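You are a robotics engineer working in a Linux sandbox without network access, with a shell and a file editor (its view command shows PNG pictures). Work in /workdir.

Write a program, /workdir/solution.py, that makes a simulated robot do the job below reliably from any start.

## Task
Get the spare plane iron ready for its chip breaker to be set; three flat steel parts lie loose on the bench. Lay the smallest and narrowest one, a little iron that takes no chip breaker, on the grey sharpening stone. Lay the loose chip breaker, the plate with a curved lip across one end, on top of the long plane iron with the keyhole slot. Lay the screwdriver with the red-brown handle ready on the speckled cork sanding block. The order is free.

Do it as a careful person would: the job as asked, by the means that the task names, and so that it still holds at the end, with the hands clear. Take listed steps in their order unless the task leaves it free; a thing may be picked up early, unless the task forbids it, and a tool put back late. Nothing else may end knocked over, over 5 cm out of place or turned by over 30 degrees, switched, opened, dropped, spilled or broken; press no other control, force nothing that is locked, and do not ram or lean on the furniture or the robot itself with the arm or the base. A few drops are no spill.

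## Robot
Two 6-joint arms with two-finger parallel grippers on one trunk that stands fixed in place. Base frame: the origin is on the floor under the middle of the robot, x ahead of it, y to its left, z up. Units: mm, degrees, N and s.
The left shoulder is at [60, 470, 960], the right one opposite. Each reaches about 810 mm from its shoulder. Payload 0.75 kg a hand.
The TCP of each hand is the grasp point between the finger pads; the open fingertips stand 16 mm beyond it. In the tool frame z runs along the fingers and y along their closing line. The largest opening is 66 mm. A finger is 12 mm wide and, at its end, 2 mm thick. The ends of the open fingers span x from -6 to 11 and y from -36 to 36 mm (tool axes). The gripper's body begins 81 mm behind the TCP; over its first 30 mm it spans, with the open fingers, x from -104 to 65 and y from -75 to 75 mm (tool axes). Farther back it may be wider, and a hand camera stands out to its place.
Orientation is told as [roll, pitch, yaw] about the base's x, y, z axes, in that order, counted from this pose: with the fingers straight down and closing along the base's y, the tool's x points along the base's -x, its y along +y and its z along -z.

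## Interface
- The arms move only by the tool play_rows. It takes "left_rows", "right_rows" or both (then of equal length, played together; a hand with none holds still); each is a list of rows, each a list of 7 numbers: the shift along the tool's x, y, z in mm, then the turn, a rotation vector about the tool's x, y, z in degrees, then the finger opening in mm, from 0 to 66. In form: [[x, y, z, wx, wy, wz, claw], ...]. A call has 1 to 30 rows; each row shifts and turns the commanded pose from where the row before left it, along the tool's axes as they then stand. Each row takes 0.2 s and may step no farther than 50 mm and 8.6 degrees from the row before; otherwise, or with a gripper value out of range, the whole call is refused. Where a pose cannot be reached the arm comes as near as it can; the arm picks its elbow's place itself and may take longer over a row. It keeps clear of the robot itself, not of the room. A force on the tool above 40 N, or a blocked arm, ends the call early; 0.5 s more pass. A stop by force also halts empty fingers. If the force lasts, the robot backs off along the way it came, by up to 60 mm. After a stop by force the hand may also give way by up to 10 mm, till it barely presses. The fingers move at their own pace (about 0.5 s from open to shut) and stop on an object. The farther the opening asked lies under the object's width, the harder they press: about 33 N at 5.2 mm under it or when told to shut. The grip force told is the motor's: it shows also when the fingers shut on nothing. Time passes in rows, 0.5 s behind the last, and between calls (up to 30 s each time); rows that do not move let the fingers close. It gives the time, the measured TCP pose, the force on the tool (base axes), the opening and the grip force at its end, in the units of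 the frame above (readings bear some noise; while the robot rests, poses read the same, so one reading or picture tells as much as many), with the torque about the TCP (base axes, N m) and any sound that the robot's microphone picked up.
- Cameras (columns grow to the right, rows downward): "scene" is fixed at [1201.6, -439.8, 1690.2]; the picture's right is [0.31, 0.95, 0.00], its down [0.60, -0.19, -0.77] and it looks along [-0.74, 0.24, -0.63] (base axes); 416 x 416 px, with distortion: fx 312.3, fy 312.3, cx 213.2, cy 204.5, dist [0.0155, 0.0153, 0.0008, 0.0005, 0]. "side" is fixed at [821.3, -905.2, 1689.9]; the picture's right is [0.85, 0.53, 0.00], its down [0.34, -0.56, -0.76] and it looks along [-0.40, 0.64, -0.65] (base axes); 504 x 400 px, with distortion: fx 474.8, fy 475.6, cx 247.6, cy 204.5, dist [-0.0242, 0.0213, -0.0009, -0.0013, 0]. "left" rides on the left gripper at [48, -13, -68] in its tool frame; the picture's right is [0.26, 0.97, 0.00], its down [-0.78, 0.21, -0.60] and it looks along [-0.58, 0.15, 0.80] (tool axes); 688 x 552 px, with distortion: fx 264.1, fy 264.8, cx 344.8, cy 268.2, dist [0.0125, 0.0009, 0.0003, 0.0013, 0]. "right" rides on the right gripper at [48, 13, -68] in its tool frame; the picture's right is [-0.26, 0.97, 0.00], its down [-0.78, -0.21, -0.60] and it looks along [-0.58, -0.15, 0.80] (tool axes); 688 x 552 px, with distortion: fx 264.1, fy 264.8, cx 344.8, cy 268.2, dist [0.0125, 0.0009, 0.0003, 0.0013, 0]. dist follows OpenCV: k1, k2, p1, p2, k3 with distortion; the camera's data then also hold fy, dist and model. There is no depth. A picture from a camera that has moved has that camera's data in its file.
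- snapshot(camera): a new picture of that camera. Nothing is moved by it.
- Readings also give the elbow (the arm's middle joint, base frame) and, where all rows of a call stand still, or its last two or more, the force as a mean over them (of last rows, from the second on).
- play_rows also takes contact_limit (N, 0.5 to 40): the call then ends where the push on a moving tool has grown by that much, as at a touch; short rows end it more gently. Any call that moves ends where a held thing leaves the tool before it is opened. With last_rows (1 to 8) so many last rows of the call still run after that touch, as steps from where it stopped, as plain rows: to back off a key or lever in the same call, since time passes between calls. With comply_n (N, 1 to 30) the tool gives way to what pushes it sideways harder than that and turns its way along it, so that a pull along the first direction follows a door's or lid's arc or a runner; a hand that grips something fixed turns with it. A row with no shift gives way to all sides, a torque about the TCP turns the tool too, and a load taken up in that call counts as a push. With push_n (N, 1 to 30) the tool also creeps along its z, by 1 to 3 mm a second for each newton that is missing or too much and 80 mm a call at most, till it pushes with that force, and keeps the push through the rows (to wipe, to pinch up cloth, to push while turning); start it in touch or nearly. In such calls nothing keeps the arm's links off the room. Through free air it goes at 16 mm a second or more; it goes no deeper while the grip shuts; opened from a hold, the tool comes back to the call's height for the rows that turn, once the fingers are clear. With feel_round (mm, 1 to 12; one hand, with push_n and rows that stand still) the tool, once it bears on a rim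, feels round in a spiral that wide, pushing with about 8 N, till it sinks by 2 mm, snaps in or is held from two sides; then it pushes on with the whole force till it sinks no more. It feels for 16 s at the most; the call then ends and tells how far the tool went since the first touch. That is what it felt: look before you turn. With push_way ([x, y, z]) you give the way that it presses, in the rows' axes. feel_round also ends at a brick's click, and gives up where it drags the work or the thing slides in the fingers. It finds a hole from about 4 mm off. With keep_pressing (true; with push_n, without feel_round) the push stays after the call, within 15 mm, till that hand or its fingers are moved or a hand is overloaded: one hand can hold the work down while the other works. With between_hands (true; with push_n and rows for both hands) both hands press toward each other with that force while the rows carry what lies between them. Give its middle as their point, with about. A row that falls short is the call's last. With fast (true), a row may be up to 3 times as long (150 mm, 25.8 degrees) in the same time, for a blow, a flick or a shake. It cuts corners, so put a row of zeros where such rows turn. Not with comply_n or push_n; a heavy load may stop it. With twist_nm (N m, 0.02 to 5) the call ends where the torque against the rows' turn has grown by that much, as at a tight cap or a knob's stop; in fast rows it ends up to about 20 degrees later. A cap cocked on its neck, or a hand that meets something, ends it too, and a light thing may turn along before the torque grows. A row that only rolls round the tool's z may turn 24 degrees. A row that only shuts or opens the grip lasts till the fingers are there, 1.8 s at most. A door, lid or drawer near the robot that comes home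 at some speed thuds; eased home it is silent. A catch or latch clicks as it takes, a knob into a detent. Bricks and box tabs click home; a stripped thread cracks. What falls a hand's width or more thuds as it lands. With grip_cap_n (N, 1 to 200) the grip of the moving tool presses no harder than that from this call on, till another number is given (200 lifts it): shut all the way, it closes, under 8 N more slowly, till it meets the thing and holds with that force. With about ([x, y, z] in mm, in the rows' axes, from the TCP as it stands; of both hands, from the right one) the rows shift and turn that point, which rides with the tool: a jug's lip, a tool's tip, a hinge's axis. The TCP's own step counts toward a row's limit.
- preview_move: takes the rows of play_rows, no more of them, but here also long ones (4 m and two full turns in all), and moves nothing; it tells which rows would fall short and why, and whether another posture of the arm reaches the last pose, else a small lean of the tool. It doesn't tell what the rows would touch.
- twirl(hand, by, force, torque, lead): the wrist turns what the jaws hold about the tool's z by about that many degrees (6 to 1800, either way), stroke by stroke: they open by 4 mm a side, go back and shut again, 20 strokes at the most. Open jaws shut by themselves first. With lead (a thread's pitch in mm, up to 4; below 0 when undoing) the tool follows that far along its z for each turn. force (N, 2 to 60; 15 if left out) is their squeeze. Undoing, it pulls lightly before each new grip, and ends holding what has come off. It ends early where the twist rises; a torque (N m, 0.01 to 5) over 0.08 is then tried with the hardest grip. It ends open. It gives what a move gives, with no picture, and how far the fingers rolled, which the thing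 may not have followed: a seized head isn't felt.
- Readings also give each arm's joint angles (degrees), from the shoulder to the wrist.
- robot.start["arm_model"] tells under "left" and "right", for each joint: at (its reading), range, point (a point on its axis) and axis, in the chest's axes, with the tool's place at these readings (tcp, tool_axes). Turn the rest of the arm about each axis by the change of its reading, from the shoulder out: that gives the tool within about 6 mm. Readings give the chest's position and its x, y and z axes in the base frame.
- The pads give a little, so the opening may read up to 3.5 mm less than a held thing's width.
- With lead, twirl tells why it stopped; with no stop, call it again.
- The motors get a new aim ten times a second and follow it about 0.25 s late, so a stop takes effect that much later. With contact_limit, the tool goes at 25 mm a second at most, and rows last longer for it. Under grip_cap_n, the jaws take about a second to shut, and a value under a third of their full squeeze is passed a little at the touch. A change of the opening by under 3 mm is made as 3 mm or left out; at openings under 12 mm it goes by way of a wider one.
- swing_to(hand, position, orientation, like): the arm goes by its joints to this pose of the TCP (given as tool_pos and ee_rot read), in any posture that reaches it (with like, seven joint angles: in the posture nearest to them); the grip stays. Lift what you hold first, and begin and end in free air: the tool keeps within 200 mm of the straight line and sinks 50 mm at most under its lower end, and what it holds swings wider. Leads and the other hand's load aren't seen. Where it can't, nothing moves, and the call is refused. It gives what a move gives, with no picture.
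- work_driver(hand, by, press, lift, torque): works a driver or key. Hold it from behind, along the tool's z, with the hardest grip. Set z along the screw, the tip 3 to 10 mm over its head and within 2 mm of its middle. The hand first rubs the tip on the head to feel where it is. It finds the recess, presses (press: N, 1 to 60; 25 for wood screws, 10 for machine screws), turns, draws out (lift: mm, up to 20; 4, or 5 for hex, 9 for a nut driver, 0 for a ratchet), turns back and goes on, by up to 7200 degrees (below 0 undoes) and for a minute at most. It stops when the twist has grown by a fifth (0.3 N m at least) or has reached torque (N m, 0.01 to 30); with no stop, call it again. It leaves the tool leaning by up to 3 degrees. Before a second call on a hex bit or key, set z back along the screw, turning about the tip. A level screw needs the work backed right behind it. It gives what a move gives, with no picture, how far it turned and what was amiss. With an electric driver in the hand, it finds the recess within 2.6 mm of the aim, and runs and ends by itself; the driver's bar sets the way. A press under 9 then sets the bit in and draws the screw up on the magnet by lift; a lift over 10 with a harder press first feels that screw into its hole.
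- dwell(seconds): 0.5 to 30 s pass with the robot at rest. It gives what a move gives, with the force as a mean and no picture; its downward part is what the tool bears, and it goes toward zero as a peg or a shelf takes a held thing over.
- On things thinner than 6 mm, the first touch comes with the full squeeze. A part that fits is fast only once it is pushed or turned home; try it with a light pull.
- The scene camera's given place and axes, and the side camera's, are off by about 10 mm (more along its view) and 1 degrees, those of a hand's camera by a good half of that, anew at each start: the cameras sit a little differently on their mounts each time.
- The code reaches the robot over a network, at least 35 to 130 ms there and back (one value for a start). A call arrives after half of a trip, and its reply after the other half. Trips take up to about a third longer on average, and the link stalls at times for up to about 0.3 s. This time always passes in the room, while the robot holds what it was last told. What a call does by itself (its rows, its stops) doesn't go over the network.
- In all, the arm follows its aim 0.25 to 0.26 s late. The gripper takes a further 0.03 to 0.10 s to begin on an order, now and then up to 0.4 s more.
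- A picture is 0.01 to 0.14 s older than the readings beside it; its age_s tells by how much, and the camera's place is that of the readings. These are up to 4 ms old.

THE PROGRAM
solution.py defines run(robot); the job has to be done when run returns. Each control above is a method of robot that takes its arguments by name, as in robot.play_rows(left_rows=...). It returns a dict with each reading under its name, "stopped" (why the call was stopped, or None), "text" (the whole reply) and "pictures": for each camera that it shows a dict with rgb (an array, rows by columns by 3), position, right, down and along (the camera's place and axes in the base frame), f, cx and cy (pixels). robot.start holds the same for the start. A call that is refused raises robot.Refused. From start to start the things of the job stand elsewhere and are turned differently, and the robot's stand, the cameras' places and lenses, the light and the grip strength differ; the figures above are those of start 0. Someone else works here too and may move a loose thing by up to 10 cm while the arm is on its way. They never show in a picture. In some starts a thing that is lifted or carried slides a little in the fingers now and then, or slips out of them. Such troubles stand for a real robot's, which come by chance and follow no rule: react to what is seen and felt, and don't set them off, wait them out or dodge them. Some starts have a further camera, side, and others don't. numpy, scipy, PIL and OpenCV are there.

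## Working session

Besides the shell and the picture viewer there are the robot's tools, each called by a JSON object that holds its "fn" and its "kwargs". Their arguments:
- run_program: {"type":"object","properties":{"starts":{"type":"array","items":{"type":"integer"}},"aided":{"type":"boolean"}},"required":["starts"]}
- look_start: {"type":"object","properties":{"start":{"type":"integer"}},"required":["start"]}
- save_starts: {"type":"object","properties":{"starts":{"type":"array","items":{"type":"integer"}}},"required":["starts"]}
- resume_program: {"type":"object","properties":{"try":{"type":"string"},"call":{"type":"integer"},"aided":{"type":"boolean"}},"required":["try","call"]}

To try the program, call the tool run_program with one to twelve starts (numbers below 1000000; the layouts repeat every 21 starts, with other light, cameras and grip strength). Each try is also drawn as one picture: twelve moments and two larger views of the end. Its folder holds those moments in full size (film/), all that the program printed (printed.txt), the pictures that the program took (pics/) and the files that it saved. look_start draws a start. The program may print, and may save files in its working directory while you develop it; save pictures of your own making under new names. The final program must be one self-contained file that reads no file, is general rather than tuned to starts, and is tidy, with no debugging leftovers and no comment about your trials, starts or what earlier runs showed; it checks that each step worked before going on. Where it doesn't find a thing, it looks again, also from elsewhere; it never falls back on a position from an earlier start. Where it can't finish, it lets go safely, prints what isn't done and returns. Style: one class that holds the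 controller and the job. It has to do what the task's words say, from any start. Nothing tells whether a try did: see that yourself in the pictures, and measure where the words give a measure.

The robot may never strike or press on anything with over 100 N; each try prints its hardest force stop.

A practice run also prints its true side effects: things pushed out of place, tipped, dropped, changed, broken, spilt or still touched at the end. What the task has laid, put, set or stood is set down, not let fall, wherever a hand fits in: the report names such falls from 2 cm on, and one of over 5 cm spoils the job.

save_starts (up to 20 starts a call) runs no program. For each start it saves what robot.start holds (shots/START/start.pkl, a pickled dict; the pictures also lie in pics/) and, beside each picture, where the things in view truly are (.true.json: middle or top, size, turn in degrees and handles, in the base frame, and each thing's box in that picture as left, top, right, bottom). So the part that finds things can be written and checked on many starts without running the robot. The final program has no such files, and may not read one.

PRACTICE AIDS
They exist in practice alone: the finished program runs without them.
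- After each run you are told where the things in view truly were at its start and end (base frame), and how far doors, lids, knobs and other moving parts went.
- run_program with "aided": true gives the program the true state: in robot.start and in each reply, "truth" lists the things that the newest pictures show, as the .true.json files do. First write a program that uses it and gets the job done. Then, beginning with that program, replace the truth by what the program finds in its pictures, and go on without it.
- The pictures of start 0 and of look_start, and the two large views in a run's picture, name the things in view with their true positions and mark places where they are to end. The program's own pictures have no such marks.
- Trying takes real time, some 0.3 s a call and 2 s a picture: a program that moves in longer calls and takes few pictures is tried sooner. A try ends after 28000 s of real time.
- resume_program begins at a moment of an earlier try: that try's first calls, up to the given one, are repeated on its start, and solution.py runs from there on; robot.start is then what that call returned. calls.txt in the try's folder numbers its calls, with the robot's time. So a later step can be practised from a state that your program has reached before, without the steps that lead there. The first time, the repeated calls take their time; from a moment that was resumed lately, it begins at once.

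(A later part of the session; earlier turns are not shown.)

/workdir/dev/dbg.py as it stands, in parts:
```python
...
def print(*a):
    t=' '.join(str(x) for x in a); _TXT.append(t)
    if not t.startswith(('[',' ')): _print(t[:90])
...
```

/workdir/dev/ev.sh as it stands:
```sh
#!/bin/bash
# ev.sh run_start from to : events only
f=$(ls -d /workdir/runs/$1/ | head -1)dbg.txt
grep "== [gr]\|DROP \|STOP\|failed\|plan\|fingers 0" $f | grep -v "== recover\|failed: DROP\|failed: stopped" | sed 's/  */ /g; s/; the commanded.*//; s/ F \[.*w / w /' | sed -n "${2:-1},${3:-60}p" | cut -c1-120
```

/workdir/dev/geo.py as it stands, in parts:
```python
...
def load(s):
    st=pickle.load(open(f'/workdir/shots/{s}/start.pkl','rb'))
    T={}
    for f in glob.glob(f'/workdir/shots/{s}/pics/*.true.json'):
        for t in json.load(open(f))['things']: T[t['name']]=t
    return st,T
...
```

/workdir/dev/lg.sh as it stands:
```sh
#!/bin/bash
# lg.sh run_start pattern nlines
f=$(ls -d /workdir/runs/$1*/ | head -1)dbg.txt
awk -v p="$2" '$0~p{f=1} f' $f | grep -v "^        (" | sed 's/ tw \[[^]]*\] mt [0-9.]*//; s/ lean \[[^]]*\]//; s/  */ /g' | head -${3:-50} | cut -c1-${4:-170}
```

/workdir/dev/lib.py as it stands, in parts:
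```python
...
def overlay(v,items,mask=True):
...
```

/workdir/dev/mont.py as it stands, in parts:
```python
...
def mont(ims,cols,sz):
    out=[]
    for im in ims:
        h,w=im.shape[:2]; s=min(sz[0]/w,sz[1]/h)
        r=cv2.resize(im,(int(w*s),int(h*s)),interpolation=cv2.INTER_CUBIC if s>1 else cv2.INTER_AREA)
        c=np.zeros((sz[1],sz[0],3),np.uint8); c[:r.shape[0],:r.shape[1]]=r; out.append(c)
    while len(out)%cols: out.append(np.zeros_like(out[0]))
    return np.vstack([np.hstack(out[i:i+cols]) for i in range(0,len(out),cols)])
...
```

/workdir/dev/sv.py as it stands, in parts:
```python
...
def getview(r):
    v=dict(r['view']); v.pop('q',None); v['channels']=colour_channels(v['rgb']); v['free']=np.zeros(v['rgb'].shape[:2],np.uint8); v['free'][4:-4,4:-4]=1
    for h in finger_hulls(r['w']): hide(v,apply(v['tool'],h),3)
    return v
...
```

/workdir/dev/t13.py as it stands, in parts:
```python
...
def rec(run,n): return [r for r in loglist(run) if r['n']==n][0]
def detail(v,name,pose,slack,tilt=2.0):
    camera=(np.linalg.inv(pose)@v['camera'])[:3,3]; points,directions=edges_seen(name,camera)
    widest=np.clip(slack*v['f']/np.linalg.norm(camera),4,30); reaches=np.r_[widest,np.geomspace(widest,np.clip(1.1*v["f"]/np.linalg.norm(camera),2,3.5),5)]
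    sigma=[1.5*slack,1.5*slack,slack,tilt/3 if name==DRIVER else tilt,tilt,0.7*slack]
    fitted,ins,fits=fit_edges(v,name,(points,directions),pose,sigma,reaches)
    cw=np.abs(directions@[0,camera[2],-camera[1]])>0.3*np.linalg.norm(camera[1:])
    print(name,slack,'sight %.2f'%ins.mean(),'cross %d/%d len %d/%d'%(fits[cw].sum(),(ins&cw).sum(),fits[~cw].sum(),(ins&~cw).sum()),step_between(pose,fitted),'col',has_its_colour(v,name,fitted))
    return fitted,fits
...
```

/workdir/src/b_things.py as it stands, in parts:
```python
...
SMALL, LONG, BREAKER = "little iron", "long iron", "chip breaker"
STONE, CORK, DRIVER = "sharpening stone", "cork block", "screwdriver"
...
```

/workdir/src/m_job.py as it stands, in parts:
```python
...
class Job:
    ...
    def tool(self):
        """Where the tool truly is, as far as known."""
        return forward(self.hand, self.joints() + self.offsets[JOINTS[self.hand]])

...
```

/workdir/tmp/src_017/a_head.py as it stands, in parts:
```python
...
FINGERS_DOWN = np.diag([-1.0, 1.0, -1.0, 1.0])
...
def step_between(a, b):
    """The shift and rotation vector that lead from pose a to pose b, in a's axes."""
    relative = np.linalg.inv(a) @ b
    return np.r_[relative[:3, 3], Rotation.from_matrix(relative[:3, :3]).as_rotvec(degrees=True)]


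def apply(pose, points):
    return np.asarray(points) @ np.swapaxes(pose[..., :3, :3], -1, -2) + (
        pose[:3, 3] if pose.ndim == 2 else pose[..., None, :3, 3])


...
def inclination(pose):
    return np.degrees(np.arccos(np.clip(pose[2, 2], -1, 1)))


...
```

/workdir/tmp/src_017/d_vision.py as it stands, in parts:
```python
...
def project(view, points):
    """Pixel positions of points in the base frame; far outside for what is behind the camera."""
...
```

{"fn": "run_program", "kwargs": {"starts": [72,74,75,80,63,71], "aided": true}}

```text
start 72: the program ran to its end; ended at 174 s after 115 calls; force stops 0; side effects: none; picture: runs/018_start72/film.png
truly, at the start (base frame, mm): block plane iron middle [511.0, 39.0, 881.0], turned -117.0 degrees; diamond sharpening stone middle [609.0, -159.0, 893.0], turned -87.0 degrees; spare chip breaker middle [490.0, 173.0, 888.0], turned 0.0 degrees; spare iron middle [554.0, -32.0, 881.0], turned -63.0 degrees; chip breaker screwdriver middle [487.0, 450.0, 890.0], turned 165.0 degrees; sanding block middle [650.0, 238.0, 895.0], turned 17.0 degrees; spare chip breaker screw middle [490.0, 192.0, 883.0], turned to 179.9 degrees (shut 0.0, open 180.0); beeswax block middle [610.0, 450.0, 891.0], turned 70.0 degrees
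truly, at the end (base frame, mm): block plane iron middle [603.0, -158.0, 907.0], turned 93.0 degrees; diamond sharpening stone middle [609.0, -159.0, 893.0], turned -87.0 degrees; spare chip breaker middle [545.0, -37.0, 890.0], turned -63.0 degrees; spare iron middle [554.0, -32.0, 881.0], turned -63.0 degrees; chip breaker screwdriver middle [672.0, 241.0, 920.0], turned 96.0 degrees; sanding block middle [650.0, 239.0, 895.0], turned 17.0 degrees; smoothing plane cam lever middle [562.0, -438.0, 988.0], turned to -0.0 degrees (shut 0.0, open 95.0); smoothing plane iron middle [558.0, -459.0, 950.0], turned -8.0 degrees; smoothing plane lever cap middle [555.0, -485.0, 939.0], turned -8.0 degrees; smoothing plane chip breaker middle [555.0, -483.0, 932.0], turned -8.0 degrees; smoothing plane middle [557.0, -466.0, 942.0], turned -8.0 degrees; smoothing plane depth wheel middle [560.0, -446.0, 914.0], turned to 60.0 degrees (shut -120.0, open 240.0); jack plane cam lever middle [663.0, -415.0, 988.0], turned to -0.0 degrees (shut 0.0, open 95.0); beeswax block middle [610.0, 450.0, 891.0], turned 70.0 degrees; jack plane iron middle [659.0, -435.0, 950.0], turned -9.0 degrees; jack plane lever cap middle [655.0, -461.0, 939.0], turned -9.0 degrees
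truly, parts that move: spare chip breaker screw turns from 0 (shut) to 180 (open) degrees: 179.9 at the start, 179.9 to 180 on the way, 180 at the end; smoothing plane cam lever turns from 0 (shut) to 95 (open) degrees: -0 at the start, -0 to -0 on the way, -0 at the end; smoothing plane lateral lever turns from -24 (shut) to 24 (open) degrees: 0 at the start, 0 to 0 on the way, 0 at the end; smoothing plane depth wheel turns from -120 (shut) to 240 (open) degrees: 60 at the start, 60 to 60 on the way, 60 at the end; jack plane cam lever turns from 0 (shut) to 95 (open) degrees: -0 at the start, -0 to -0 on the way, -0 at the end; jack plane lateral lever turns from -24 (shut) to 24 (open) degrees: 0 at the start, 0 to 0 on the way, 0 at the end; jack plane depth wheel turns from -120 (shut) to 240 (open) degrees: 60 at the start, 60 to 60 on the way, 60 at the end; short jack plane cam lever turns from 0 (shut) to 95 (open) degrees: -0 at the start, -0 to -0 on the way, -0 at the end
done

start 74: the program ran to its end; ended at 589 s after 394 calls; force stops 0; side effects: sander tipped; sander was pushed out of place; picture: runs/018_start74/film.png
truly, at the start (base frame, mm): block plane iron middle [498.0, 40.0, 881.0], turned -135.0 degrees; diamond sharpening stone middle [590.0, -170.0, 893.0], turned 90.0 degrees; spare chip breaker middle [490.0, 173.0, 888.0], turned 0.0 degrees; spare iron middle [554.0, -32.0, 881.0], turned -63.0 degrees; chip breaker screwdriver middle [508.0, 289.0, 890.0], turned 85.0 degrees; sanding block middle [650.0, 177.0, 895.0], turned -121.0 degrees; spare chip breaker screw middle [490.0, 192.0, 883.0], turned to 179.9 degrees (shut 0.0, open 180.0); smoothing plane lateral lever middle [565.0, -415.0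, 985.0], turned to 0.0 degrees (shut -24.0, open 24.0); smoothing plane cam lever middle [562.0, -438.0, 988.0], turned to -0.0 degrees (shut 0.0, open 95.0); beeswax block middle [610.0, 450.0, 891.0], turned 70.0 degrees; smoothing plane depth wheel middle [560.0, -446.0, 914.0], turned to 60.0 degrees (shut -120.0, open 240.0); smoothing plane iron middle [558.0, -459.0, 950.0], turned -8.0 degrees; smoothing plane middle [557.0, -466.0, 942.0], turned -8.0 degrees; smoothing plane lever cap middle [555.0, -485.0, 939.0], turned -8.0 degrees; smoothing plane chip breaker middle [555.0, -483.0, 932.0], turned -8.0 degrees
truly, at the end (base frame, mm): block plane iron middle [590.0, -167.0, 907.0], turned 88.0 degrees; diamond sharpening stone middle [590.0, -170.0, 893.0], turned 90.0 degrees; spare chip breaker middle [547.0, -34.0, 891.0], turned -64.0 degrees; spare iron middle [554.0, -32.0, 881.0], turned -63.0 degrees; chip breaker screwdriver middle [501.0, 185.0, 890.0], turned -1.0 degrees; sanding block middle [699.0, 144.0, 911.0], turned -107.0 degrees; smoothing plane cam lever middle [562.0, -438.0, 988.0], turned to -0.0 degrees (shut 0.0, open 95.0); smoothing plane iron middle [558.0, -459.0, 950.0], turned -8.0 degrees; smoothing plane lever cap middle [555.0, -485.0, 939.0], turned -8.0 degrees; smoothing plane chip breaker middle [555.0, -483.0, 932.0], turned -8.0 degrees; smoothing plane middle [557.0, -466.0, 942.0], turned -8.0 degrees; smoothing plane depth wheel middle [560.0, -446.0, 914.0], turned to 60.0 degrees (shut -120.0, open 240.0); jack plane cam lever middle [663.0, -415.0, 988.0], turned to -0.0 degrees (shut 0.0, open 95.0); jack plane iron middle [659.0, -435.0, 950.0], turned -9.0 degrees; beeswax block middle [610.0, 450.0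, 891.0], turned 70.0 degrees; jack plane lever cap middle [655.0, -461.0, 939.0], turned -9.0 degrees
truly, parts that move: spare chip breaker screw turns from 0 (shut) to 180 (open) degrees: 179.9 at the start, 178.5 to 179.9 on the way, 178.6 at the end; smoothing plane lateral lever turns from -24 (shut) to 24 (open) degrees: 0 at the start, 0 to 0 on the way, 0 at the end; smoothing plane cam lever turns from 0 (shut) to 95 (open) degrees: -0 at the start, -0 to -0 on the way, -0 at the end; smoothing plane depth wheel turns from -120 (shut) to 240 (open) degrees: 60 at the start, 60 to 60 on the way, 60 at the end; jack plane cam lever turns from 0 (shut) to 95 (open) degrees: -0 at the start, -0 to -0 on the way, -0 at the end; jack plane lateral lever turns from -24 (shut) to 24 (open) degrees: 0 at the start, 0 to 0 on the way, 0 at the end; jack plane depth wheel turns from -120 (shut) to 240 (open) degrees: 60 at the start, 60 to 60 on the way, 60 at the end; short jack plane cam lever turns from 0 (shut) to 95 (open) degrees: -0 at the start, -0 to -0 on the way, -0 at the end
transfer failed: the cork block is out of this hand's reach
transfer failed: the cork block isn't where it was
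transfer failed: the cork block isn't where it was
transfer failed: it has moved
transfer failed: it has moved
transfer failed: it has moved
transfer failed: it has moved
transfer failed: the cork block isn't where it was
transfer failed: can't find the cork block
transfer failed: no hand finds a way to move it
transfer failed: no hand finds a way to move it
transfer failed: no hand finds a way to move it
transfer failed: no hand finds a way to move it
transfer failed: no hand finds a way to move it
transfer failed: no hand finds a way to move it
transfer failed: no hand finds a way to move it
transfer failed: no hand finds a way to move it
transfer failed: no hand finds a way to move it
transfer failed: no hand finds a way to move it
not done: screwdriver

start 75: the program ran to its end; ended at 143 s after 96 calls; force stops 0; side effects: none; picture: runs/018_start75/film.png
truly, at the start (base frame, mm): block plane iron middle [604.0, -53.0, 881.0], turned -63.0 degrees; diamond sharpening stone middle [629.0, -251.0, 893.0], turned 89.0 degrees; spare chip breaker middle [490.0, 73.0, 888.0], turned 0.0 degrees; spare iron middle [554.0, -132.0, 881.0], turned -63.0 degrees; chip breaker screwdriver middle [465.0, 333.0, 890.0], turned 124.0 degrees; sanding block middle [679.0, 155.0, 895.0], turned 7.0 degrees; spare chip breaker screw middle [490.0, 92.0, 883.0], turned to 179.9 degrees (shut 0.0, open 180.0); smoothing plane lever cap middle [555.0, -585.0, 939.0], turned -8.0 degrees; smoothing plane chip breaker middle [555.0, -583.0, 932.0], turned -8.0 degrees; smoothing plane cam lever middle [562.0, -538.0, 988.0], turned to -0.0 degrees (shut 0.0, open 95.0); smoothing plane iron middle [558.0, -559.0, 950.0], turned -8.0 degrees;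 smoothing plane lateral lever middle [565.0, -515.0, 985.0], turned to 0.0 degrees (shut -24.0, open 24.0); smoothing plane middle [557.0, -566.0, 942.0], turned -8.0 degrees; poplar batten middle [599.0, -686.0, 884.0], turned -7.0 degrees; jack plane lever cap middle [655.0, -561.0, 939.0], turned -9.0 degrees; jack plane chip breaker middle [656.0, -558.0, 933.0], turned -9.0 degrees
truly, at the end (base frame, mm): block plane iron middle [627.0, -246.0, 907.0], turned -91.0 degrees; diamond sharpening stone middle [629.0, -251.0, 893.0], turned 89.0 degrees; spare chip breaker middle [550.0, -135.0, 891.0], turned -64.0 degrees; spare iron middle [554.0, -132.0, 881.0], turned -63.0 degrees; chip breaker screwdriver middle [691.0, 151.0, 920.0], turned 78.0 degrees; sanding block middle [679.0, 155.0, 895.0], turned 7.0 degrees; smoothing plane lateral lever middle [565.0, -515.0, 985.0], turned to 0.0 degrees (shut -24.0, open 24.0); smoothing plane cam lever middle [562.0, -538.0, 988.0], turned to -0.0 degrees (shut 0.0, open 95.0); smoothing plane iron middle [558.0, -559.0, 950.0], turned -8.0 degrees; smoothing plane depth wheel middle [560.0, -546.0, 914.0], turned to 60.0 degrees (shut -120.0, open 240.0); smoothing plane middle [557.0, -566.0, 942.0], turned -8.0 degrees; smoothing plane lever cap middle [555.0, -585.0, 939.0], turned -8.0 degrees; smoothing plane chip breaker middle [555.0, -583.0, 932.0], turned -8.0 degrees; jack plane lateral lever middle [666.0, -492.0, 986.0], turned to 0.0 degrees (shut -24.0, open 24.0); beeswax block middle [610.0, 350.0, 891.0], turned 70.0 degrees; jack plane cam lever middle [663.0, -515.0, 988.0], turned to -0.0 degrees (shut 0.0, open 95.0)
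truly, parts that move: spare chip breaker screw turns from 0 (shut) to 180 (open) degrees: 179.9 at the start, 179.9 to 180 on the way, 180 at the end; smoothing plane cam lever turns from 0 (shut) to 95 (open) degrees: -0 at the start, -0 to -0 on the way, -0 at the end; smoothing plane lateral lever turns from -24 (shut) to 24 (open) degrees: 0 at the start, 0 to 0 on the way, 0 at the end; jack plane lateral lever turns from -24 (shut) to 24 (open) degrees: 0 at the start, 0 to 0 on the way, 0 at the end; jack plane cam lever turns from 0 (shut) to 95 (open) degrees: -0 at the start, -0 to -0 on the way, -0 at the end; short jack plane depth wheel turns from -120 (shut) to 240 (open) degrees: 60 at the start, 60 to 60 on the way, 60 at the end; short jack plane cam lever turns from 0 (shut) to 95 (open) degrees: -0 at the start, -0 to -0 on the way, -0 at the end; short jack plane lateral lever turns from -24 (shut) to 24 (open) degrees: 0 at the start, 0 to 0 on the way, 0 at the end
transfer failed: stopped in row 11 (right hand): the held thing left the tool
done

start 80: the program ran to its end; ended at 281 s after 185 calls; force stops 0; side effects: none; picture: runs/018_start80/film.png
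truly, at the start (base frame, mm): block plane iron middle [518.0, -10.0, 881.0], turned -128.0 degrees; diamond sharpening stone middle [540.0, -218.0, 893.0], turned 86.0 degrees; spare chip breaker middle [490.0, 123.0, 888.0], turned 0.0 degrees; spare iron middle [554.0, -82.0, 881.0], turned -63.0 degrees; chip breaker screwdriver middle [487.0, 399.0, 890.0], turned 168.0 degrees; sanding block middle [594.0, 121.0, 895.0], turned 128.0 degrees; spare chip breaker screw middle [490.0, 142.0, 883.0], turned to 179.9 degrees (shut 0.0, open 180.0); smoothing plane lever cap middle [555.0, -535.0, 939.0], turned -8.0 degrees; smoothing plane chip breaker middle [555.0, -533.0, 932.0], turned -8.0 degrees; smoothing plane iron middle [558.0, -509.0, 950.0], turned -8.0 degrees; smoothing plane cam lever middle [562.0, -488.0, 988.0], turned to -0.0 degrees (shut 0.0, open 95.0); poplar batten middle [599.0, -636.0, 884.0], turned -7.0 degrees; smoothing plane middle [557.0, -516.0, 942.0], turned -8.0 degrees; smoothing plane depth wheel middle [560.0, -496.0, 914.0], turned to 60.0 degrees (shut -120.0, open 240.0); smoothing plane lateral lever middle [565.0, -465.0, 985.0], turned to 0.0 degrees (shut -24.0, open 24.0); jack plane lever cap middle [655.0, -511.0, 939.0], turned -9.0 degrees
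truly, at the end (base frame, mm): block plane iron middle [540.0, -215.0, 907.0], turned 86.0 degrees; diamond sharpening stone middle [540.0, -218.0, 893.0], turned 86.0 degrees; spare chip breaker middle [546.0, -86.0, 890.0], turned -63.0 degrees; spare iron middle [555.0, -83.0, 881.0], turned -63.0 degrees; chip breaker screwdriver middle [612.0, 104.0, 920.0], turned 48.0 degrees; sanding block middle [594.0, 121.0, 895.0], turned 128.0 degrees; smoothing plane lateral lever middle [565.0, -465.0, 985.0], turned to 0.0 degrees (shut -24.0, open 24.0); smoothing plane cam lever middle [562.0, -488.0, 988.0], turned to -0.0 degrees (shut 0.0, open 95.0); smoothing plane iron middle [558.0, -509.0, 950.0], turned -8.0 degrees; smoothing plane lever cap middle [555.0, -535.0, 939.0], turned -8.0 degrees; smoothing plane middle [557.0, -516.0, 942.0], turned -8.0 degrees; smoothing plane depth wheel middle [560.0, -496.0, 914.0], turned to 60.0 degrees (shut -120.0, open 240.0); smoothing plane chip breaker middle [555.0, -533.0, 932.0], turned -8.0 degrees; jack plane cam lever middle [663.0, -465.0, 988.0], turned to -0.0 degrees (shut 0.0, open 95.0); jack plane lateral lever middle [666.0, -442.0, 986.0], turned to 0.0 degrees (shut -24.0, open 24.0); beeswax block middle [610.0, 400.0, 891.0], turned 70.0 degrees
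truly, parts that move: spare chip breaker screw turns from 0 (shut) to 180 (open) degrees: 179.9 at the start, 177.7 to 179.9 on the way, 178.6 at the end; smoothing plane cam lever turns from 0 (shut) to 95 (open) degrees: -0 at the start, -0 to -0 on the way, -0 at the end; smoothing plane depth wheel turns from -120 (shut) to 240 (open) degrees: 60 at the start, 60 to 60 on the way, 60 at the end; smoothing plane lateral lever turns from -24 (shut) to 24 (open) degrees: 0 at the start, 0 to 0 on the way, 0 at the end; jack plane cam lever turns from 0 (shut) to 95 (open) degrees: -0 at the start, -0 to -0 on the way, -0 at the end; jack plane lateral lever turns from -24 (shut) to 24 (open) degrees: 0 at the start, 0 to 0 on the way, 0 at the end; short jack plane depth wheel turns from -120 (shut) to 240 (open) degrees: 60 at the start, 60 to 60 on the way, 60 at the end; jack plane depth wheel turns from -120 (shut) to 240 (open) degrees: 60 at the start, 60 to 60 on the way, 60 at the end
transfer failed: stopped in row 6 (right hand): the held thing left the tool
transfer failed: stopped in row 12 (right hand): the held thing left the tool
done

start 63: the program ran to its end; ended at 175 s after 115 calls; force stops 0; side effects: none; picture: runs/018_start63/film.png
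truly, at the start (base frame, mm): block plane iron middle [514.0, -26.0, 881.0], turned -71.0 degrees; diamond sharpening stone middle [540.0, -220.0, 893.0], turned 90.0 degrees; spare chip breaker middle [440.0, 123.0, 888.0], turned 0.0 degrees; spare iron middle [504.0, -82.0, 883.0], turned -63.0 degrees; chip breaker screwdriver middle [651.0, 264.0, 890.0], turned 88.0 degrees; sanding block middle [538.0, 89.0, 895.0], turned -171.0 degrees; spare chip breaker screw middle [440.0, 142.0, 883.0], turned to 179.9 degrees (shut 0.0, open 180.0); beeswax block middle [560.0, 400.0, 891.0], turned 70.0 degrees; smoothing plane lateral lever middle [515.0, -465.0, 985.0], turned to 0.0 degrees (shut -24.0, open 24.0)
truly, at the end (base frame, mm): block plane iron middle [538.0, -214.0, 907.0], turned -91.0 degrees; diamond sharpening stone middle [540.0, -220.0, 893.0], turned 90.0 degrees; spare chip breaker middle [496.0, -88.0, 891.0], turned -63.0 degrees; spare iron middle [504.0, -82.0, 881.0], turned -63.0 degrees; chip breaker screwdriver middle [566.0, 83.0, 920.0], turned 89.0 degrees; sanding block middle [538.0, 89.0, 895.0], turned -171.0 degrees; smoothing plane lateral lever middle [515.0, -465.0, 985.0], turned to 0.0 degrees (shut -24.0, open 24.0); smoothing plane cam lever middle [512.0, -488.0, 988.0], turned to -0.0 degrees (shut 0.0, open 95.0); smoothing plane iron middle [508.0, -509.0, 950.0], turned -8.0 degrees; smoothing plane lever cap middle [505.0, -535.0, 939.0], turned -8.0 degrees; smoothing plane middle [507.0, -516.0, 942.0], turned -8.0 degrees; smoothing plane depth wheel middle [510.0, -496.0, 914.0], turned to 60.0 degrees (shut -120.0, open 240.0); smoothing plane chip breaker middle [505.0, -533.0, 932.0], turned -8.0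 degrees; jack plane cam lever middle [613.0, -465.0, 988.0], turned to -0.0 degrees (shut 0.0, open 95.0); jack plane lateral lever middle [616.0, -442.0, 986.0], turned to 0.0 degrees (shut -24.0, open 24.0); beeswax block middle [560.0, 400.0, 891.0], turned 70.0 degrees
truly, parts that move: spare chip breaker screw turns from 0 (shut) to 180 (open) degrees: 179.9 at the start, 177.4 to 179.9 on the way, 177.4 at the end; smoothing plane lateral lever turns from -24 (shut) to 24 (open) degrees: 0 at the start, 0 to 0 on the way, 0 at the end; smoothing plane cam lever turns from 0 (shut) to 95 (open) degrees: -0 at the start, -0 to -0 on the way, -0 at the end; jack plane cam lever turns from 0 (shut) to 95 (open) degrees: -0 at the start, -0 to -0 on the way, -0 at the end; jack plane lateral lever turns from -24 (shut) to 24 (open) degrees: 0 at the start, 0 to 0 on the way, 0 at the end; smoothing plane depth wheel turns from -120 (shut) to 240 (open) degrees: 60 at the start, 60 to 60 on the way, 60 at the end; jack plane depth wheel turns from -120 (shut) to 240 (open) degrees: 60 at the start, 60 to 60 on the way, 60 at the end; short jack plane depth wheel turns from -120 (shut) to 240 (open) degrees: 60 at the start, 60 to 60 on the way, 60 at the end
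done

start 71: the program ran to its end; ended at 177 s after 119 calls; force stops 0; side effects: none; picture: runs/018_start71/film.png
truly, at the start (base frame, mm): block plane iron middle [401.0, -7.0, 881.0], turned 112.0 degrees; diamond sharpening stone middle [507.0, -146.0, 893.0], turned 89.0 degrees; spare chip breaker middle [390.0, 173.0, 888.0], turned 0.0 degrees; spare iron middle [454.0, -32.0, 883.0], turned -63.0 degrees; chip breaker screwdriver middle [352.0, 358.0, 890.0], turned 0.0 degrees; sanding block middle [542.0, 239.0, 895.0], turned 46.0 degrees; spare chip breaker screw middle [390.0, 192.0, 883.0], turned to 179.9 degrees (shut 0.0, open 180.0); beeswax block middle [510.0, 450.0, 891.0], turned 70.0 degrees; smoothing plane lateral lever middle [465.0, -415.0, 985.0], turned to 0.0 degrees (shut -24.0, open 24.0); short jack plane cam lever middle [756.0, 304.0, 985.0], turned to -0.0 degrees (shut 0.0, open 95.0); short jack plane lever cap middle [754.0, 259.0, 935.0], turned -2.0 degrees; short jack plane iron middle [755.0, 285.0, 946.0], turned -2.0 degrees; short jack plane lateral lever middle [757.0, 327.0, 983.0], turned to 0.0 degrees (shut -24.0, open 24.0); smoothing plane cam lever middle [462.0, -438.0, 988.0], turned to -0.0 degrees (shut 0.0, open 95.0); short jack plane chip breaker middle [754.0, 261.0, 927.0], turned -2.0 degrees; short jack plane middle [755.0, 281.0, 943.0], turned -2.0 degrees
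truly, at the end (base frame, mm): block plane iron middle [507.0, -147.0, 907.0], turned 89.0 degrees; diamond sharpening stone middle [507.0, -146.0, 893.0], turned 89.0 degrees; spare chip breaker middle [445.0, -36.0, 890.0], turned -62.0 degrees; spare iron middle [454.0, -32.0, 881.0], turned -63.0 degrees; chip breaker screwdriver middle [561.0, 255.0, 920.0], turned 134.0 degrees; sanding block middle [542.0, 239.0, 895.0], turned 46.0 degrees; smoothing plane cam lever middle [462.0, -438.0, 988.0], turned to -0.0 degrees (shut 0.0, open 95.0); smoothing plane lateral lever middle [465.0, -415.0, 985.0], turned to 0.0 degrees (shut -24.0, open 24.0); smoothing plane iron middle [458.0, -459.0, 950.0], turned -8.0 degrees; smoothing plane lever cap middle [455.0, -485.0, 939.0], turned -8.0 degrees; smoothing plane chip breaker middle [455.0, -483.0, 932.0], turned -8.0 degrees; smoothing plane middle [457.0, -466.0, 942.0], turned -8.0 degrees; smoothing plane depth wheel middle [460.0, -446.0, 914.0], turned to 60.0 degrees (shut -120.0, open 240.0); jack plane cam lever middle [563.0, -415.0, 988.0], turned to -0.0 degrees (shut 0.0, open 95.0); jack plane lateral lever middle [566.0, -392.0, 986.0], turned to 0.0 degrees (shut -24.0, open 24.0); jack plane iron middle [559.0, -435.0, 950.0], turned -9.0 degrees
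truly, parts that move: spare chip breaker screw turns from 0 (shut) to 180 (open) degrees: 179.9 at the start, 179.5 to 179.9 on the way, 179.7 at the end; smoothing plane lateral lever turns from -24 (shut) to 24 (open) degrees: 0 at the start, 0 to 0 on the way, 0 at the end; short jack plane cam lever turns from 0 (shut) to 95 (open) degrees: -0 at the start, -0 to -0 on the way, -0 at the end; short jack plane lateral lever turns from -24 (shut) to 24 (open) degrees: 0 at the start, 0 to 0 on the way, 0 at the end; smoothing plane cam lever turns from 0 (shut) to 95 (open) degrees: -0 at the start, -0 to -0 on the way, -0 at the end; smoothing plane depth wheel turns from -120 (shut) to 240 (open) degrees: 60 at the start, 60 to 60 on the way, 60 at the end; jack plane cam lever turns from 0 (shut) to 95 (open) degrees: -0 at the start, -0 to -0 on the way, -0 at the end; jack plane depth wheel turns from -120 (shut) to 240 (open) degrees: 60 at the start, 60 to 60 on the way, 60 at the end
done
```

```bash
cd /workdir; dev/ev.sh 018_start74 1 60; cat > tmp/tr.py <<'E'
import pickle,sys
L=pickle.load(open('/workdir/runs/%s/log.pkl'%sys.argv[1],'rb'))['views']
last={}
for r in L:
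    for t in r['truth'] or []:
        if any(k in t['name'] for k in sys.argv[2:]):
            c=[round(x) for x in t['centre']]+[round(t['yaw'])]
            if t['name'] not in last or max(abs(a-b) for a,b in zip(c,last[t['name']]))>2: print(r['n'],r['tag'][:18],t['name'][-12:],c); last[t['name']]=c
E
python tmp/tr.py 018_start74 sanding screwdriver
```

```text
 plan little iron 15.1 left [ 0. 25. 0.] [493. 48. -90.]
 plan little iron 14.2 left [ 0. 25. 0.] [491.4 48. -90. ]
[ 18 29.6] == grasp little iron
[ 25 37.2] fingers 0.0 l tip [503. 40.1 881. ] dir -46 w 34.0
 plan little iron 8.0 right [180. 40. 10.] None
 plan little iron 5.9 right [180. 40. 10.] None
[ 35 55.8] == grasp little iron
[ 44 67.6] fingers 0.0 r tip [493.3 39.5 880.6] dir 90 w 34.0
 plan chip breaker 14.7 left [180. 20. 0.] [489. 60. 90.]
 plan chip breaker 12.8 left [180. 20. 0.] [489.5 60. 90. ]
[ 56 90.4] == grasp chip breaker
[ 63 98.1] fingers 0.0 l tip [489.3 169.3 882.4] dir -91 w 49.9
 plan chip breaker 9.5 right [ 0. 40. -20.] None
 plan chip breaker 7.3 right [ 0. 40. -10.] None
[ 74 116.8] == grasp chip breaker
[ 85 128.4] fingers 0.0 r tip [489.6 51.8 881.9] dir 91 w 49.9
 plan screwdriver 11.3 left [180. 35. 10.] None
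 plan screwdriver 9.2 left [180. 40. 10.] None
[ 99 152.9] == grasp screwdriver
[107 161.3] fingers 0.0 l tip [470. 291.6 888.3] dir -4 w 30.2
transfer failed: the cork block is out of this hand's reach
 plan screwdriver 13.2 left [180. 40. -10.] None
 plan screwdriver 11.4 left [180. 40. -10.] None
[115 173.5] == grasp screwdriver
[122 181.8] fingers 0.0 l tip [496.2 288.1 886.2] dir -6 w 27.4
 plan drag 6.4 left [678.3 185.3 891.1] [597.9 252.8 888. ] -30.00000000000003 40.00000000000001
 plan screwdriver 20.7 left [180. 45. 10.] None
 plan screwdriver 17.4 left [180. 45. 10.] None
[146 226.1] == grasp screwdriver
[153 235.2] fingers 0.0 l tip [577.7 250.5 884.8] dir 53 w 30.4
transfer failed: the cork block isn't where it was
 plan screwdriver 20.1 left [180. 15. 0.] [526.1 120. 120. ]
 plan screwdriver 18.3 left [180. 15. 0.] [536.4 180. 120. ]
[169 266.5] == grasp screwdriver
[180 277.5] fingers 0.0 l tip [585. 263.7 883.9] dir 58 w 28.4
 plan screwdriver 16.6 left [180. 40. 10.] None
 plan screwdriver 14.7 left [180. 40. 10.] None
[190 293.7] == grasp screwdriver
[198 303.6] fingers 0.0 l tip [519.3 213.3 885.2] dir -60 w 30.4
transfer failed: the cork block isn't where it was
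 plan screwdriver 17.8 left [180. 10. 0.] [525.4 168. 90. ]
 plan screwdriver 15.8 left [180. 10. 0.] [535. 144. 120.]
[214 325.3] == grasp screwdriver
[221 332.9] fingers 0.0 l tip [533.5 209.2 881.3] dir -58 w 28.3
 plan screwdriver 15.4 left [180. 40. 10.] None
 plan screwdriver 13.7 left [180. 40. 10.] None
[230 344.6] == grasp screwdriver
transfer failed: it has moved
 plan screwdriver 17.9 left [180. 10. 0.] [515.1 132. 105. ]
 plan screwdriver 16.0 left [180. 10. 0.] [504.4 180. 90. ]
[241 357.6] == grasp screwdriver
[248 365.9] fingers 0.0 l tip [522.5 168.7 881.5] dir -60 w 28.4
 plan screwdriver 13.4 left [180. 40. 10.] None
 plan screwdriver 11.3 left [180. 40. 10.] None
[257 378.5] == grasp screwdriver
transfer failed: it has moved
 plan screwdriver 16.0 left [180. 40. -10.] None
 plan screwdriver 14.1 left [180. 40. -10.] None
[265 388.0] == grasp screwdriver
transfer failed: it has moved
4 survey   screwdriver [508, 289, 890, 85]
4 survey  anding block [650, 177, 895, -121]
115 inspect screwdrive  screwdriver [514, 287, 890, 84]
125 aim   screwdriver [569, 238, 946, 123]
131 inspect screwdrive  screwdriver [675, 222, 890, 140]
131 inspect screwdrive anding block [699, 161, 895, -115]
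144 survey   screwdriver [602, 283, 890, 142]
144 survey  anding block [681, 177, 911, -118]
156 aim   screwdriver [667, 161, 960, 40]
156 aim  anding block [681, 151, 911, -127]
158 aim   screwdriver [607, 138, 964, 40]
160 aim   screwdriver [667, 99, 953, 40]
160 aim  anding block [694, 145, 911, -112]
167 survey   screwdriver [602, 290, 890, 148]
167 survey  anding block [699, 144, 911, -107]
188 inspect screwdrive  screwdriver [540, 183, 890, 30]
201 aim   screwdriver [601, 134, 954, 33]
203 aim   screwdriver [663, 157, 954, 33]
205 aim   screwdriver [602, 195, 977, 33]
212 survey   screwdriver [550, 185, 890, 32]
228 inspect screwdrive  screwdriver [538, 144, 890, 30]
255 inspect screwdrive  screwdriver [509, 182, 890, 1]
289 inspect screwdrive  screwdriver [500, 170, 890, 0]
317 inspect screwdrive  screwdriver [500, 183, 890, 1]
330 aim   screwdriver [573, 163, 966, 17]
332 aim   screwdriver [571, 223, 965, 16]
334 aim   screwdriver [650, 143, 955, 16]
341 survey   screwdriver [501, 185, 890, -1]
```

```bash
cd /workdir; dev/lg.sh 018_start74 "^.107 .*fingers 0" 72 150; cd dev; python sv.py 018_start74 108 123 125 131 144 156
```

```text
[107 161.3] fingers 0.0 l tip [470. 291.6 888.3] dir -4 F [-0.4 -0.6 3.4] w 30.2
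[108 161.3] held q0.73 [ 3.5 -0.6 -17.1 -0.2 -26.6 1. ] tip in part [41.7 -0.1 4.9] l tip [470. 291.6 888.3] dir -4 F [-0.4 -0.6 3.4] w 30.2
[108 161.3] == aim 
transfer failed: the cork block is out of this hand's reach
[108 161.3] == recover 
[108 161.3] == set_down 
[109 165.2] settle [ 2.2 -2.2 5.1] -> [ 2.2 -2.2 5.1] [ 0.1 -0.8 -0.1] 0
 room [10. 10.]
[111 168.1] fingers 45.0 l tip [471.4 289. 900.6] dir -2 F [-6.4 1.1 23.4] w 45.4
[113 170.9] == survey 
 plan screwdriver 13.2 left [180. 40. -10.] None
[113 170.9] == inspect screwdriver
[115 173.5] see l tip [454.3 289.2 962.6] dir -4 F [-12.2 7. -3.8] w 66.1
 screwdriv q0.97 at [516.3 286.3 881.7 174.3] d [ -3.2 -0.7 -15.6 -1.4]
 plan screwdriver 11.4 left [180. 40. -10.] None
[115 173.5] == grasp screwdriver
[116 176.2] settle [ 0.4 -0.1 1.5] -> [ 0.4 -0.1 1.5] [ 0.1 -0.5 -0. ] 0
[117 176.2] see l tip [496.8 288.2 917.2] dir -6 F [ 2. -2.1 7. ] w 66.1
 screwdriv q0.93 at [515.4 286.3 882.2 174.4] d [0.9 0. 0.5 0. ]
 room [10. 10.]
[118 178.0] settle [ 0.6 1.2 -0.2] -> [ 0.6 1.2 -0.2] [ 0.1 -0.5 -0.2] 0
[119 178.0] see l tip [496.1 289.4 900. ] dir -5 F [-0.5 -0.4 5. ] w 50.9
 screwdriv q0.84 at [515.9 286.3 882.1 174.3] d [-0.5 -0. -0.1 -0.1]
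[121 180.2] see l tip [496.8 289. 887.1] dir -5 F [ 2.1 -2.2 5.3] w 50.9
 screwdriv q0.78 at [516. 286.5 882.3 174.3] d [-0. -0.2 0.2 0. ]
[122 181.8] fingers 0.0 l tip [496.2 288.1 886.2] dir -6 F [-1.9 1.2 2.3] w 27.4
[123 181.8] held q0.77 [ 3.6 1.3 -9.1 0.3 -26. -0.9] tip in part [20.2 -0.8 5.6] l tip [496.2 288.1 886.2] dir -6 F [-1.9 1.2 2.3] w 27.4
[123 181.8] == aim 
[125 185.6] held q0.78 [-0.2 -1.6 -0.6 -0. -0.5 0.5] tip in part [20.4 0.5 6. ] l tip [557. 228.8 937.3] dir 31 F [-11.8 13.8 1.7] w 27.4
[125 185.6] see l tip [557. 229.4 935.7] dir 29 F [-11.8 13.8 1.7] w 27.4
 cork bloc q0.86 at [657.6 179.4 880.8 57.3] d [ 2.4 -5.4 2.6 -1.6]
[125 185.6] == set_down 
[126 188.7] settle [-2.4 0.8 -5.7] -> [-2.4 0.8 -5.7] [-0.2 0.4 0. ] 0
 room [10. 10.]
[128 190.9] fingers 45.0 l tip [666.1 188. 913.3] dir 30 F [-15.7 12.4 3.1] w 45.4
[129 192.7] == inspect screwdriver
[131 194.5] see l tip [620.5 178.3 969.2] dir 28 F [-3.4 2.1 -8.6] w 66.1
 cork bloc q0.87 at [699.2 159.6 879.2 64.9] d [ 5.8 -45.7 -1.6 7.5]
 screwdriv q0.79 at [ 674.8 220.8 883.1 -131.1] d [ -3.4 -22.9 -24.4 21.2]
[131 194.5] == survey 
[131 194.5] == survey 
 plan drag 6.4 left [678.3 185.3 891.1] [597.9 252.8 888. ] -30.00000000000003 40.00000000000001
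[131 194.5] == inspect screwdriver
[133 201.2] see l tip [644.5 205.5 951.3] dir -30 F [-23.6 9.1 -3.8] w 66.1
 cork bloc q0.90 at [700.4 156.4 879.2 64.7] d [-2.4 -2.5 -0. -0.1]
 screwdriv q0.89 at [ 675.9 219.5 882.3 -131.8] d [ 0.3 1.7 -0.9 -0.7]
[138 208.0] settle [-0.7 -1.3 1. ] -> [ 0.1 -0.5 0.7] [ 0.1 -0.5 0.1] 4
[139 208.0] see l tip [678.8 183.5 913. ] dir -31 F [-6. 2. 7.2] w 0.0
 cork bloc q0.76 at [699.5 157.6 879.8 64.6] d [ 0.7 1.3 0.6 -0.1]
 screwdriv q0.77 at [ 676.5 221.2 883. -132.5] d [-1.7 -0.7 0.7 -0.7]
[142 218.4] == survey 
[144 221.2] see l tip [ 380.7 198. 1147. ] dir -18 F [-15.9 15.3 -19.3] w 66.1
 screwdriv q0.93 at [ 603. 280.5 877.8 -125.7] d [ 1.3 10.6 -2.2 6.8]
 long iron q0.83 at [549.9 -35.4 883.7 26.4] d [ 1.3 -2.4 -0.5 -0.7]
 plan screwdriver 20.7 left [180. 45. 10.] None
[144 221.2] == inspect screwdriver
[146 226.1] see l tip [554.7 215.2 935.5] dir 54 F [-9.5 8.2 0.8] w 66.1
 screwdriv q0.78 at [ 600.6 282.6 882.4 -127. ] d [-0.3 -3.1 4.6 -1.3]
 plan screwdriver 17.4 left [180. 45. 10.] None
[146 226.1] == grasp screwdriver
[147 230.3] settle [-0.3 0.8 -1.1] -> [-0.3 0.8 -1.1] [-0. 0.1 -0.2] 0
[148 230.3] see l tip [576.3 251.4 915.3] dir 53 F [-0.3 -1.9 3.9] w 66.1
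 screwdriv q0.78 at [ 600.7 281.8 882.4 -127. ] d [0.6 0.5 0. 0.1]
 room [10. 10.]
[149 231.9] settle [-0.4 -1.1 -1.4] -> [-0.4 -1.1 -1.4] [0.1 0.1 0. ] 0
[150 231.9] see l tip [576.2 248.7 899. ] dir 53 F [ 4.8 -4.1 5.7] w 50.9
 screwdriv q0.68 at [ 601.6 282.7 882.1 -127.2] d [-1.3 0.1 -0.3 -0.3]
[152 233.8] see l tip [577.4 250.3 885.3] dir 53 F [ 4.7 -4.7 6. ] w 50.9
 screwdriv q0.70 at [ 603.3 285.7 881.4 -127.7] d [-3.4 -0.5 -0.7 -0.5]
[153 235.2] fingers 0.0 l tip [577.7 250.5 884.8] dir 53 F [ 7. -8.4 6.7] w 30.4
[154 235.2] held q0.81 [-0. 2.9 0.2 -0.1 -0.1 -4.2] tip in part [44. 0.7 3.7] l tip [577.7 250.5 884.8] dir 53 F [ 7. -8.4 6.7] w 30.4
[154 235.2] == aim 
```

View /workdir/tmp/m1.png

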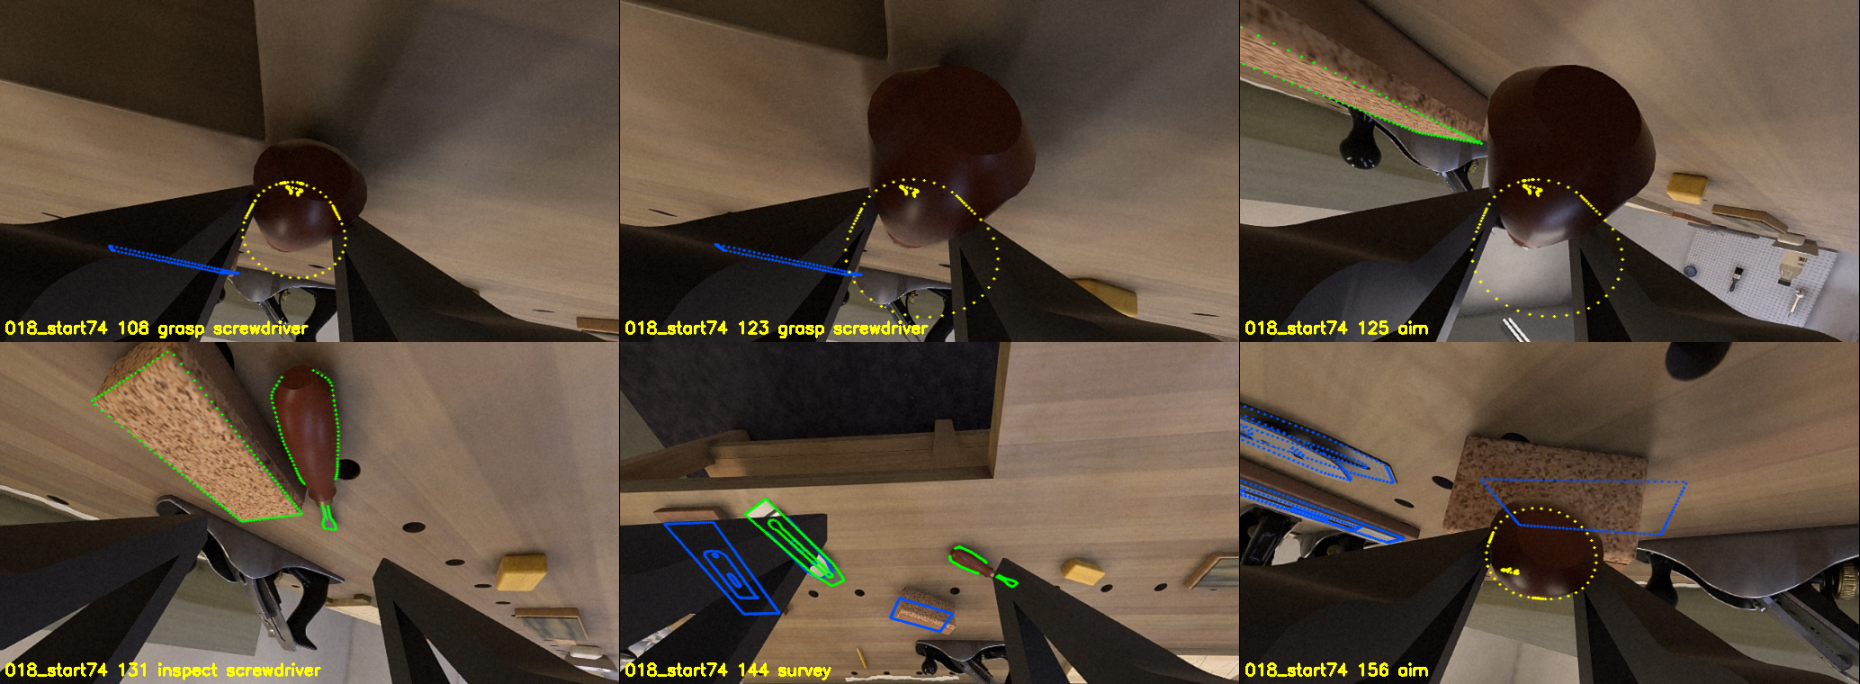

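```bash
cd /workdir/dev; cat > t35.py <<'E'
from t13 import *
import collections
Q=collections.defaultdict(list)
for f in sorted(glob.glob('/workdir/runs/0*_start*/log.pkl')):
    run=f.split('/')[3]
    if run[:3]<'008': continue
    L=pickle.load(open(f,'rb'))
    for r in (L['views'] if isinstance(L,dict) else L):
        if not r.get('held2'): continue
        p,a=r['held']; b=r['held2'][1]; d=step_between(a,b)
        Q[p].append(abs(d[4]))
        if abs(d[4])>7 or np.linalg.norm(d[:3])>9:
            T={NAMES[t['name']]:t for t in r['truth'] or [] if t['name'] in NAMES}; tool=r['view']['tool']
            e=[np.linalg.norm(apply(tool@x,[0,0,{SMALL:1,BREAKER:8,DRIVER:10}[p]])-T[p]['centre']) for x in (a,b)] if p in T else []
            print(run,r['n'],r['tag'][:9],p[:6],d.round(),'err before/after',np.round(e), 'tilt %.0f'%inclination(tool@FINGERS_DOWN))
for p in Q: print(p,len(Q[p]),np.percentile(Q[p],[50,90,99]))
E
python t35.py
```

```text
011_start10 141 aim  chip b [ 1. -0. -4. -0. -8.  1.] err before/after [3. 2.] tilt 25
011_start3 30 aim  little [-1.  0. -4.  4. 15. -1.] err before/after [5. 6.] tilt 25
012_start21 317 grasp chi chip b [ 1. -0. -9. -1. 17. -0.] err before/after [9. 3.] tilt 25
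015_start3 112 aim  screwd [  4.   0. -16.   0. -25.   1.] err before/after [11. 20.] tilt 32
015_start38 55 grasp lit little [ 2.  1. -6. -1.  7.  0.] err before/after [12.  8.] tilt 39
016_start41 524 aim  screwd [ 2. -1. 15.  0. 19. -0.] err before/after [ 6. 16.] tilt 25
016_start41 526 set_down  screwd [  1.  -0.  -8.  -0. -11.   1.] err before/after [18. 11.] tilt 43
017_start24 151 aim  screwd [  4.  -2. -13.   0. -22.   0.] err before/after [ 8. 14.] tilt 33
018_start74 108 grasp scr screwd [  3.  -1. -17.  -0. -27.   1.] err before/after [ 2. 16.] tilt 40
018_start74 123 grasp scr screwd [  4.   1.  -9.   0. -26.  -1.] err before/after [2. 9.] tilt 40
018_start74 160 aim  screwd [  3.  -1.  -8.   1. -11.  -1.] err before/after [13. 18.] tilt 45
018_start74 199 grasp scr screwd [  4.   4. -10.   0. -13.  -2.] err before/after [ 5. 12.] tilt 40
018_start74 328 grasp scr screwd [  5.  -0. -16.  -0. -25.   2.] err before/after [ 4. 19.] tilt 40
018_start74 332 aim  screwd [-1.  1.  8.  0. 14.  0.] err before/after [20. 12.] tilt 65
little iron 189 [0.17 0.85 5.55]
chip breaker 268 [0.15 0.51 4.31]
screwdriver 189 [ 0.26  1.58 25.07]
```

```bash
cd /workdir/dev; cat > t36.py <<'E'
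from t13 import *
ims=[]
for run,n in (('018_start74',119),('018_start74',121),('018_start74',150),('018_start74',152),('017_start39',116),('018_start74',106),('018_start74',195),('018_start74',197)):
    try: r=rec(run,n)
    except IndexError: print('no',n); continue
    v=getview(r); f,ok=detail(v,DRIVER,r['before'][DRIVER],5,r['tilt'])
    im=overlay(v,[(DRIVER,f,ok)]); c=project(v,apply(f,[45,0,13])).astype(int); im=im[max(c[1]-110,0):c[1]+90,c[0]-110:c[0]+110]
    im=np.clip(255*(im/255.)**0.6,0,255).astype(np.uint8); ims.append(im)
cv2.imwrite('/workdir/tmp/m1.png',mont(ims,4,(440,400)))
E
python t36.py
```

```text
screwdriver 5 sight 1.00 cross 18/20 len 62/82 [-0.41 -0.05 -0.09 -0.01  0.51 -0.1 ] col True
screwdriver 5 sight 0.95 cross 24/31 len 53/73 [-0.05 -0.28  0.23 -0.03  0.79  0.04] col True
screwdriver 5 sight 1.00 cross 22/34 len 52/78 [-1.11  0.13 -0.4   0.    0.09 -0.31] col True
screwdriver 5 sight 0.94 cross 26/33 len 31/50 [-3.42 -0.52 -0.83 -0.01  0.15 -0.45] col True
screwdriver 5 sight 0.94 cross 19/30 len 41/75 [ 1.17  0.82  0.52  0.02  0.4  -0.72] col True
screwdriver 5 sight 0.99 cross 24/33 len 55/78 [ 0.2   0.29 -0.06  0.03  1.    0.13] col True
screwdriver 5 sight 1.00 cross 24/29 len 55/88 [ 0.23 -0.37 -0.06 -0.02  0.59  0.25] col True
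screwdriver 5 sight 0.99 cross 26/34 len 39/77 [-2.3  -0.95 -0.3  -0.    0.71  1.02] col True
```

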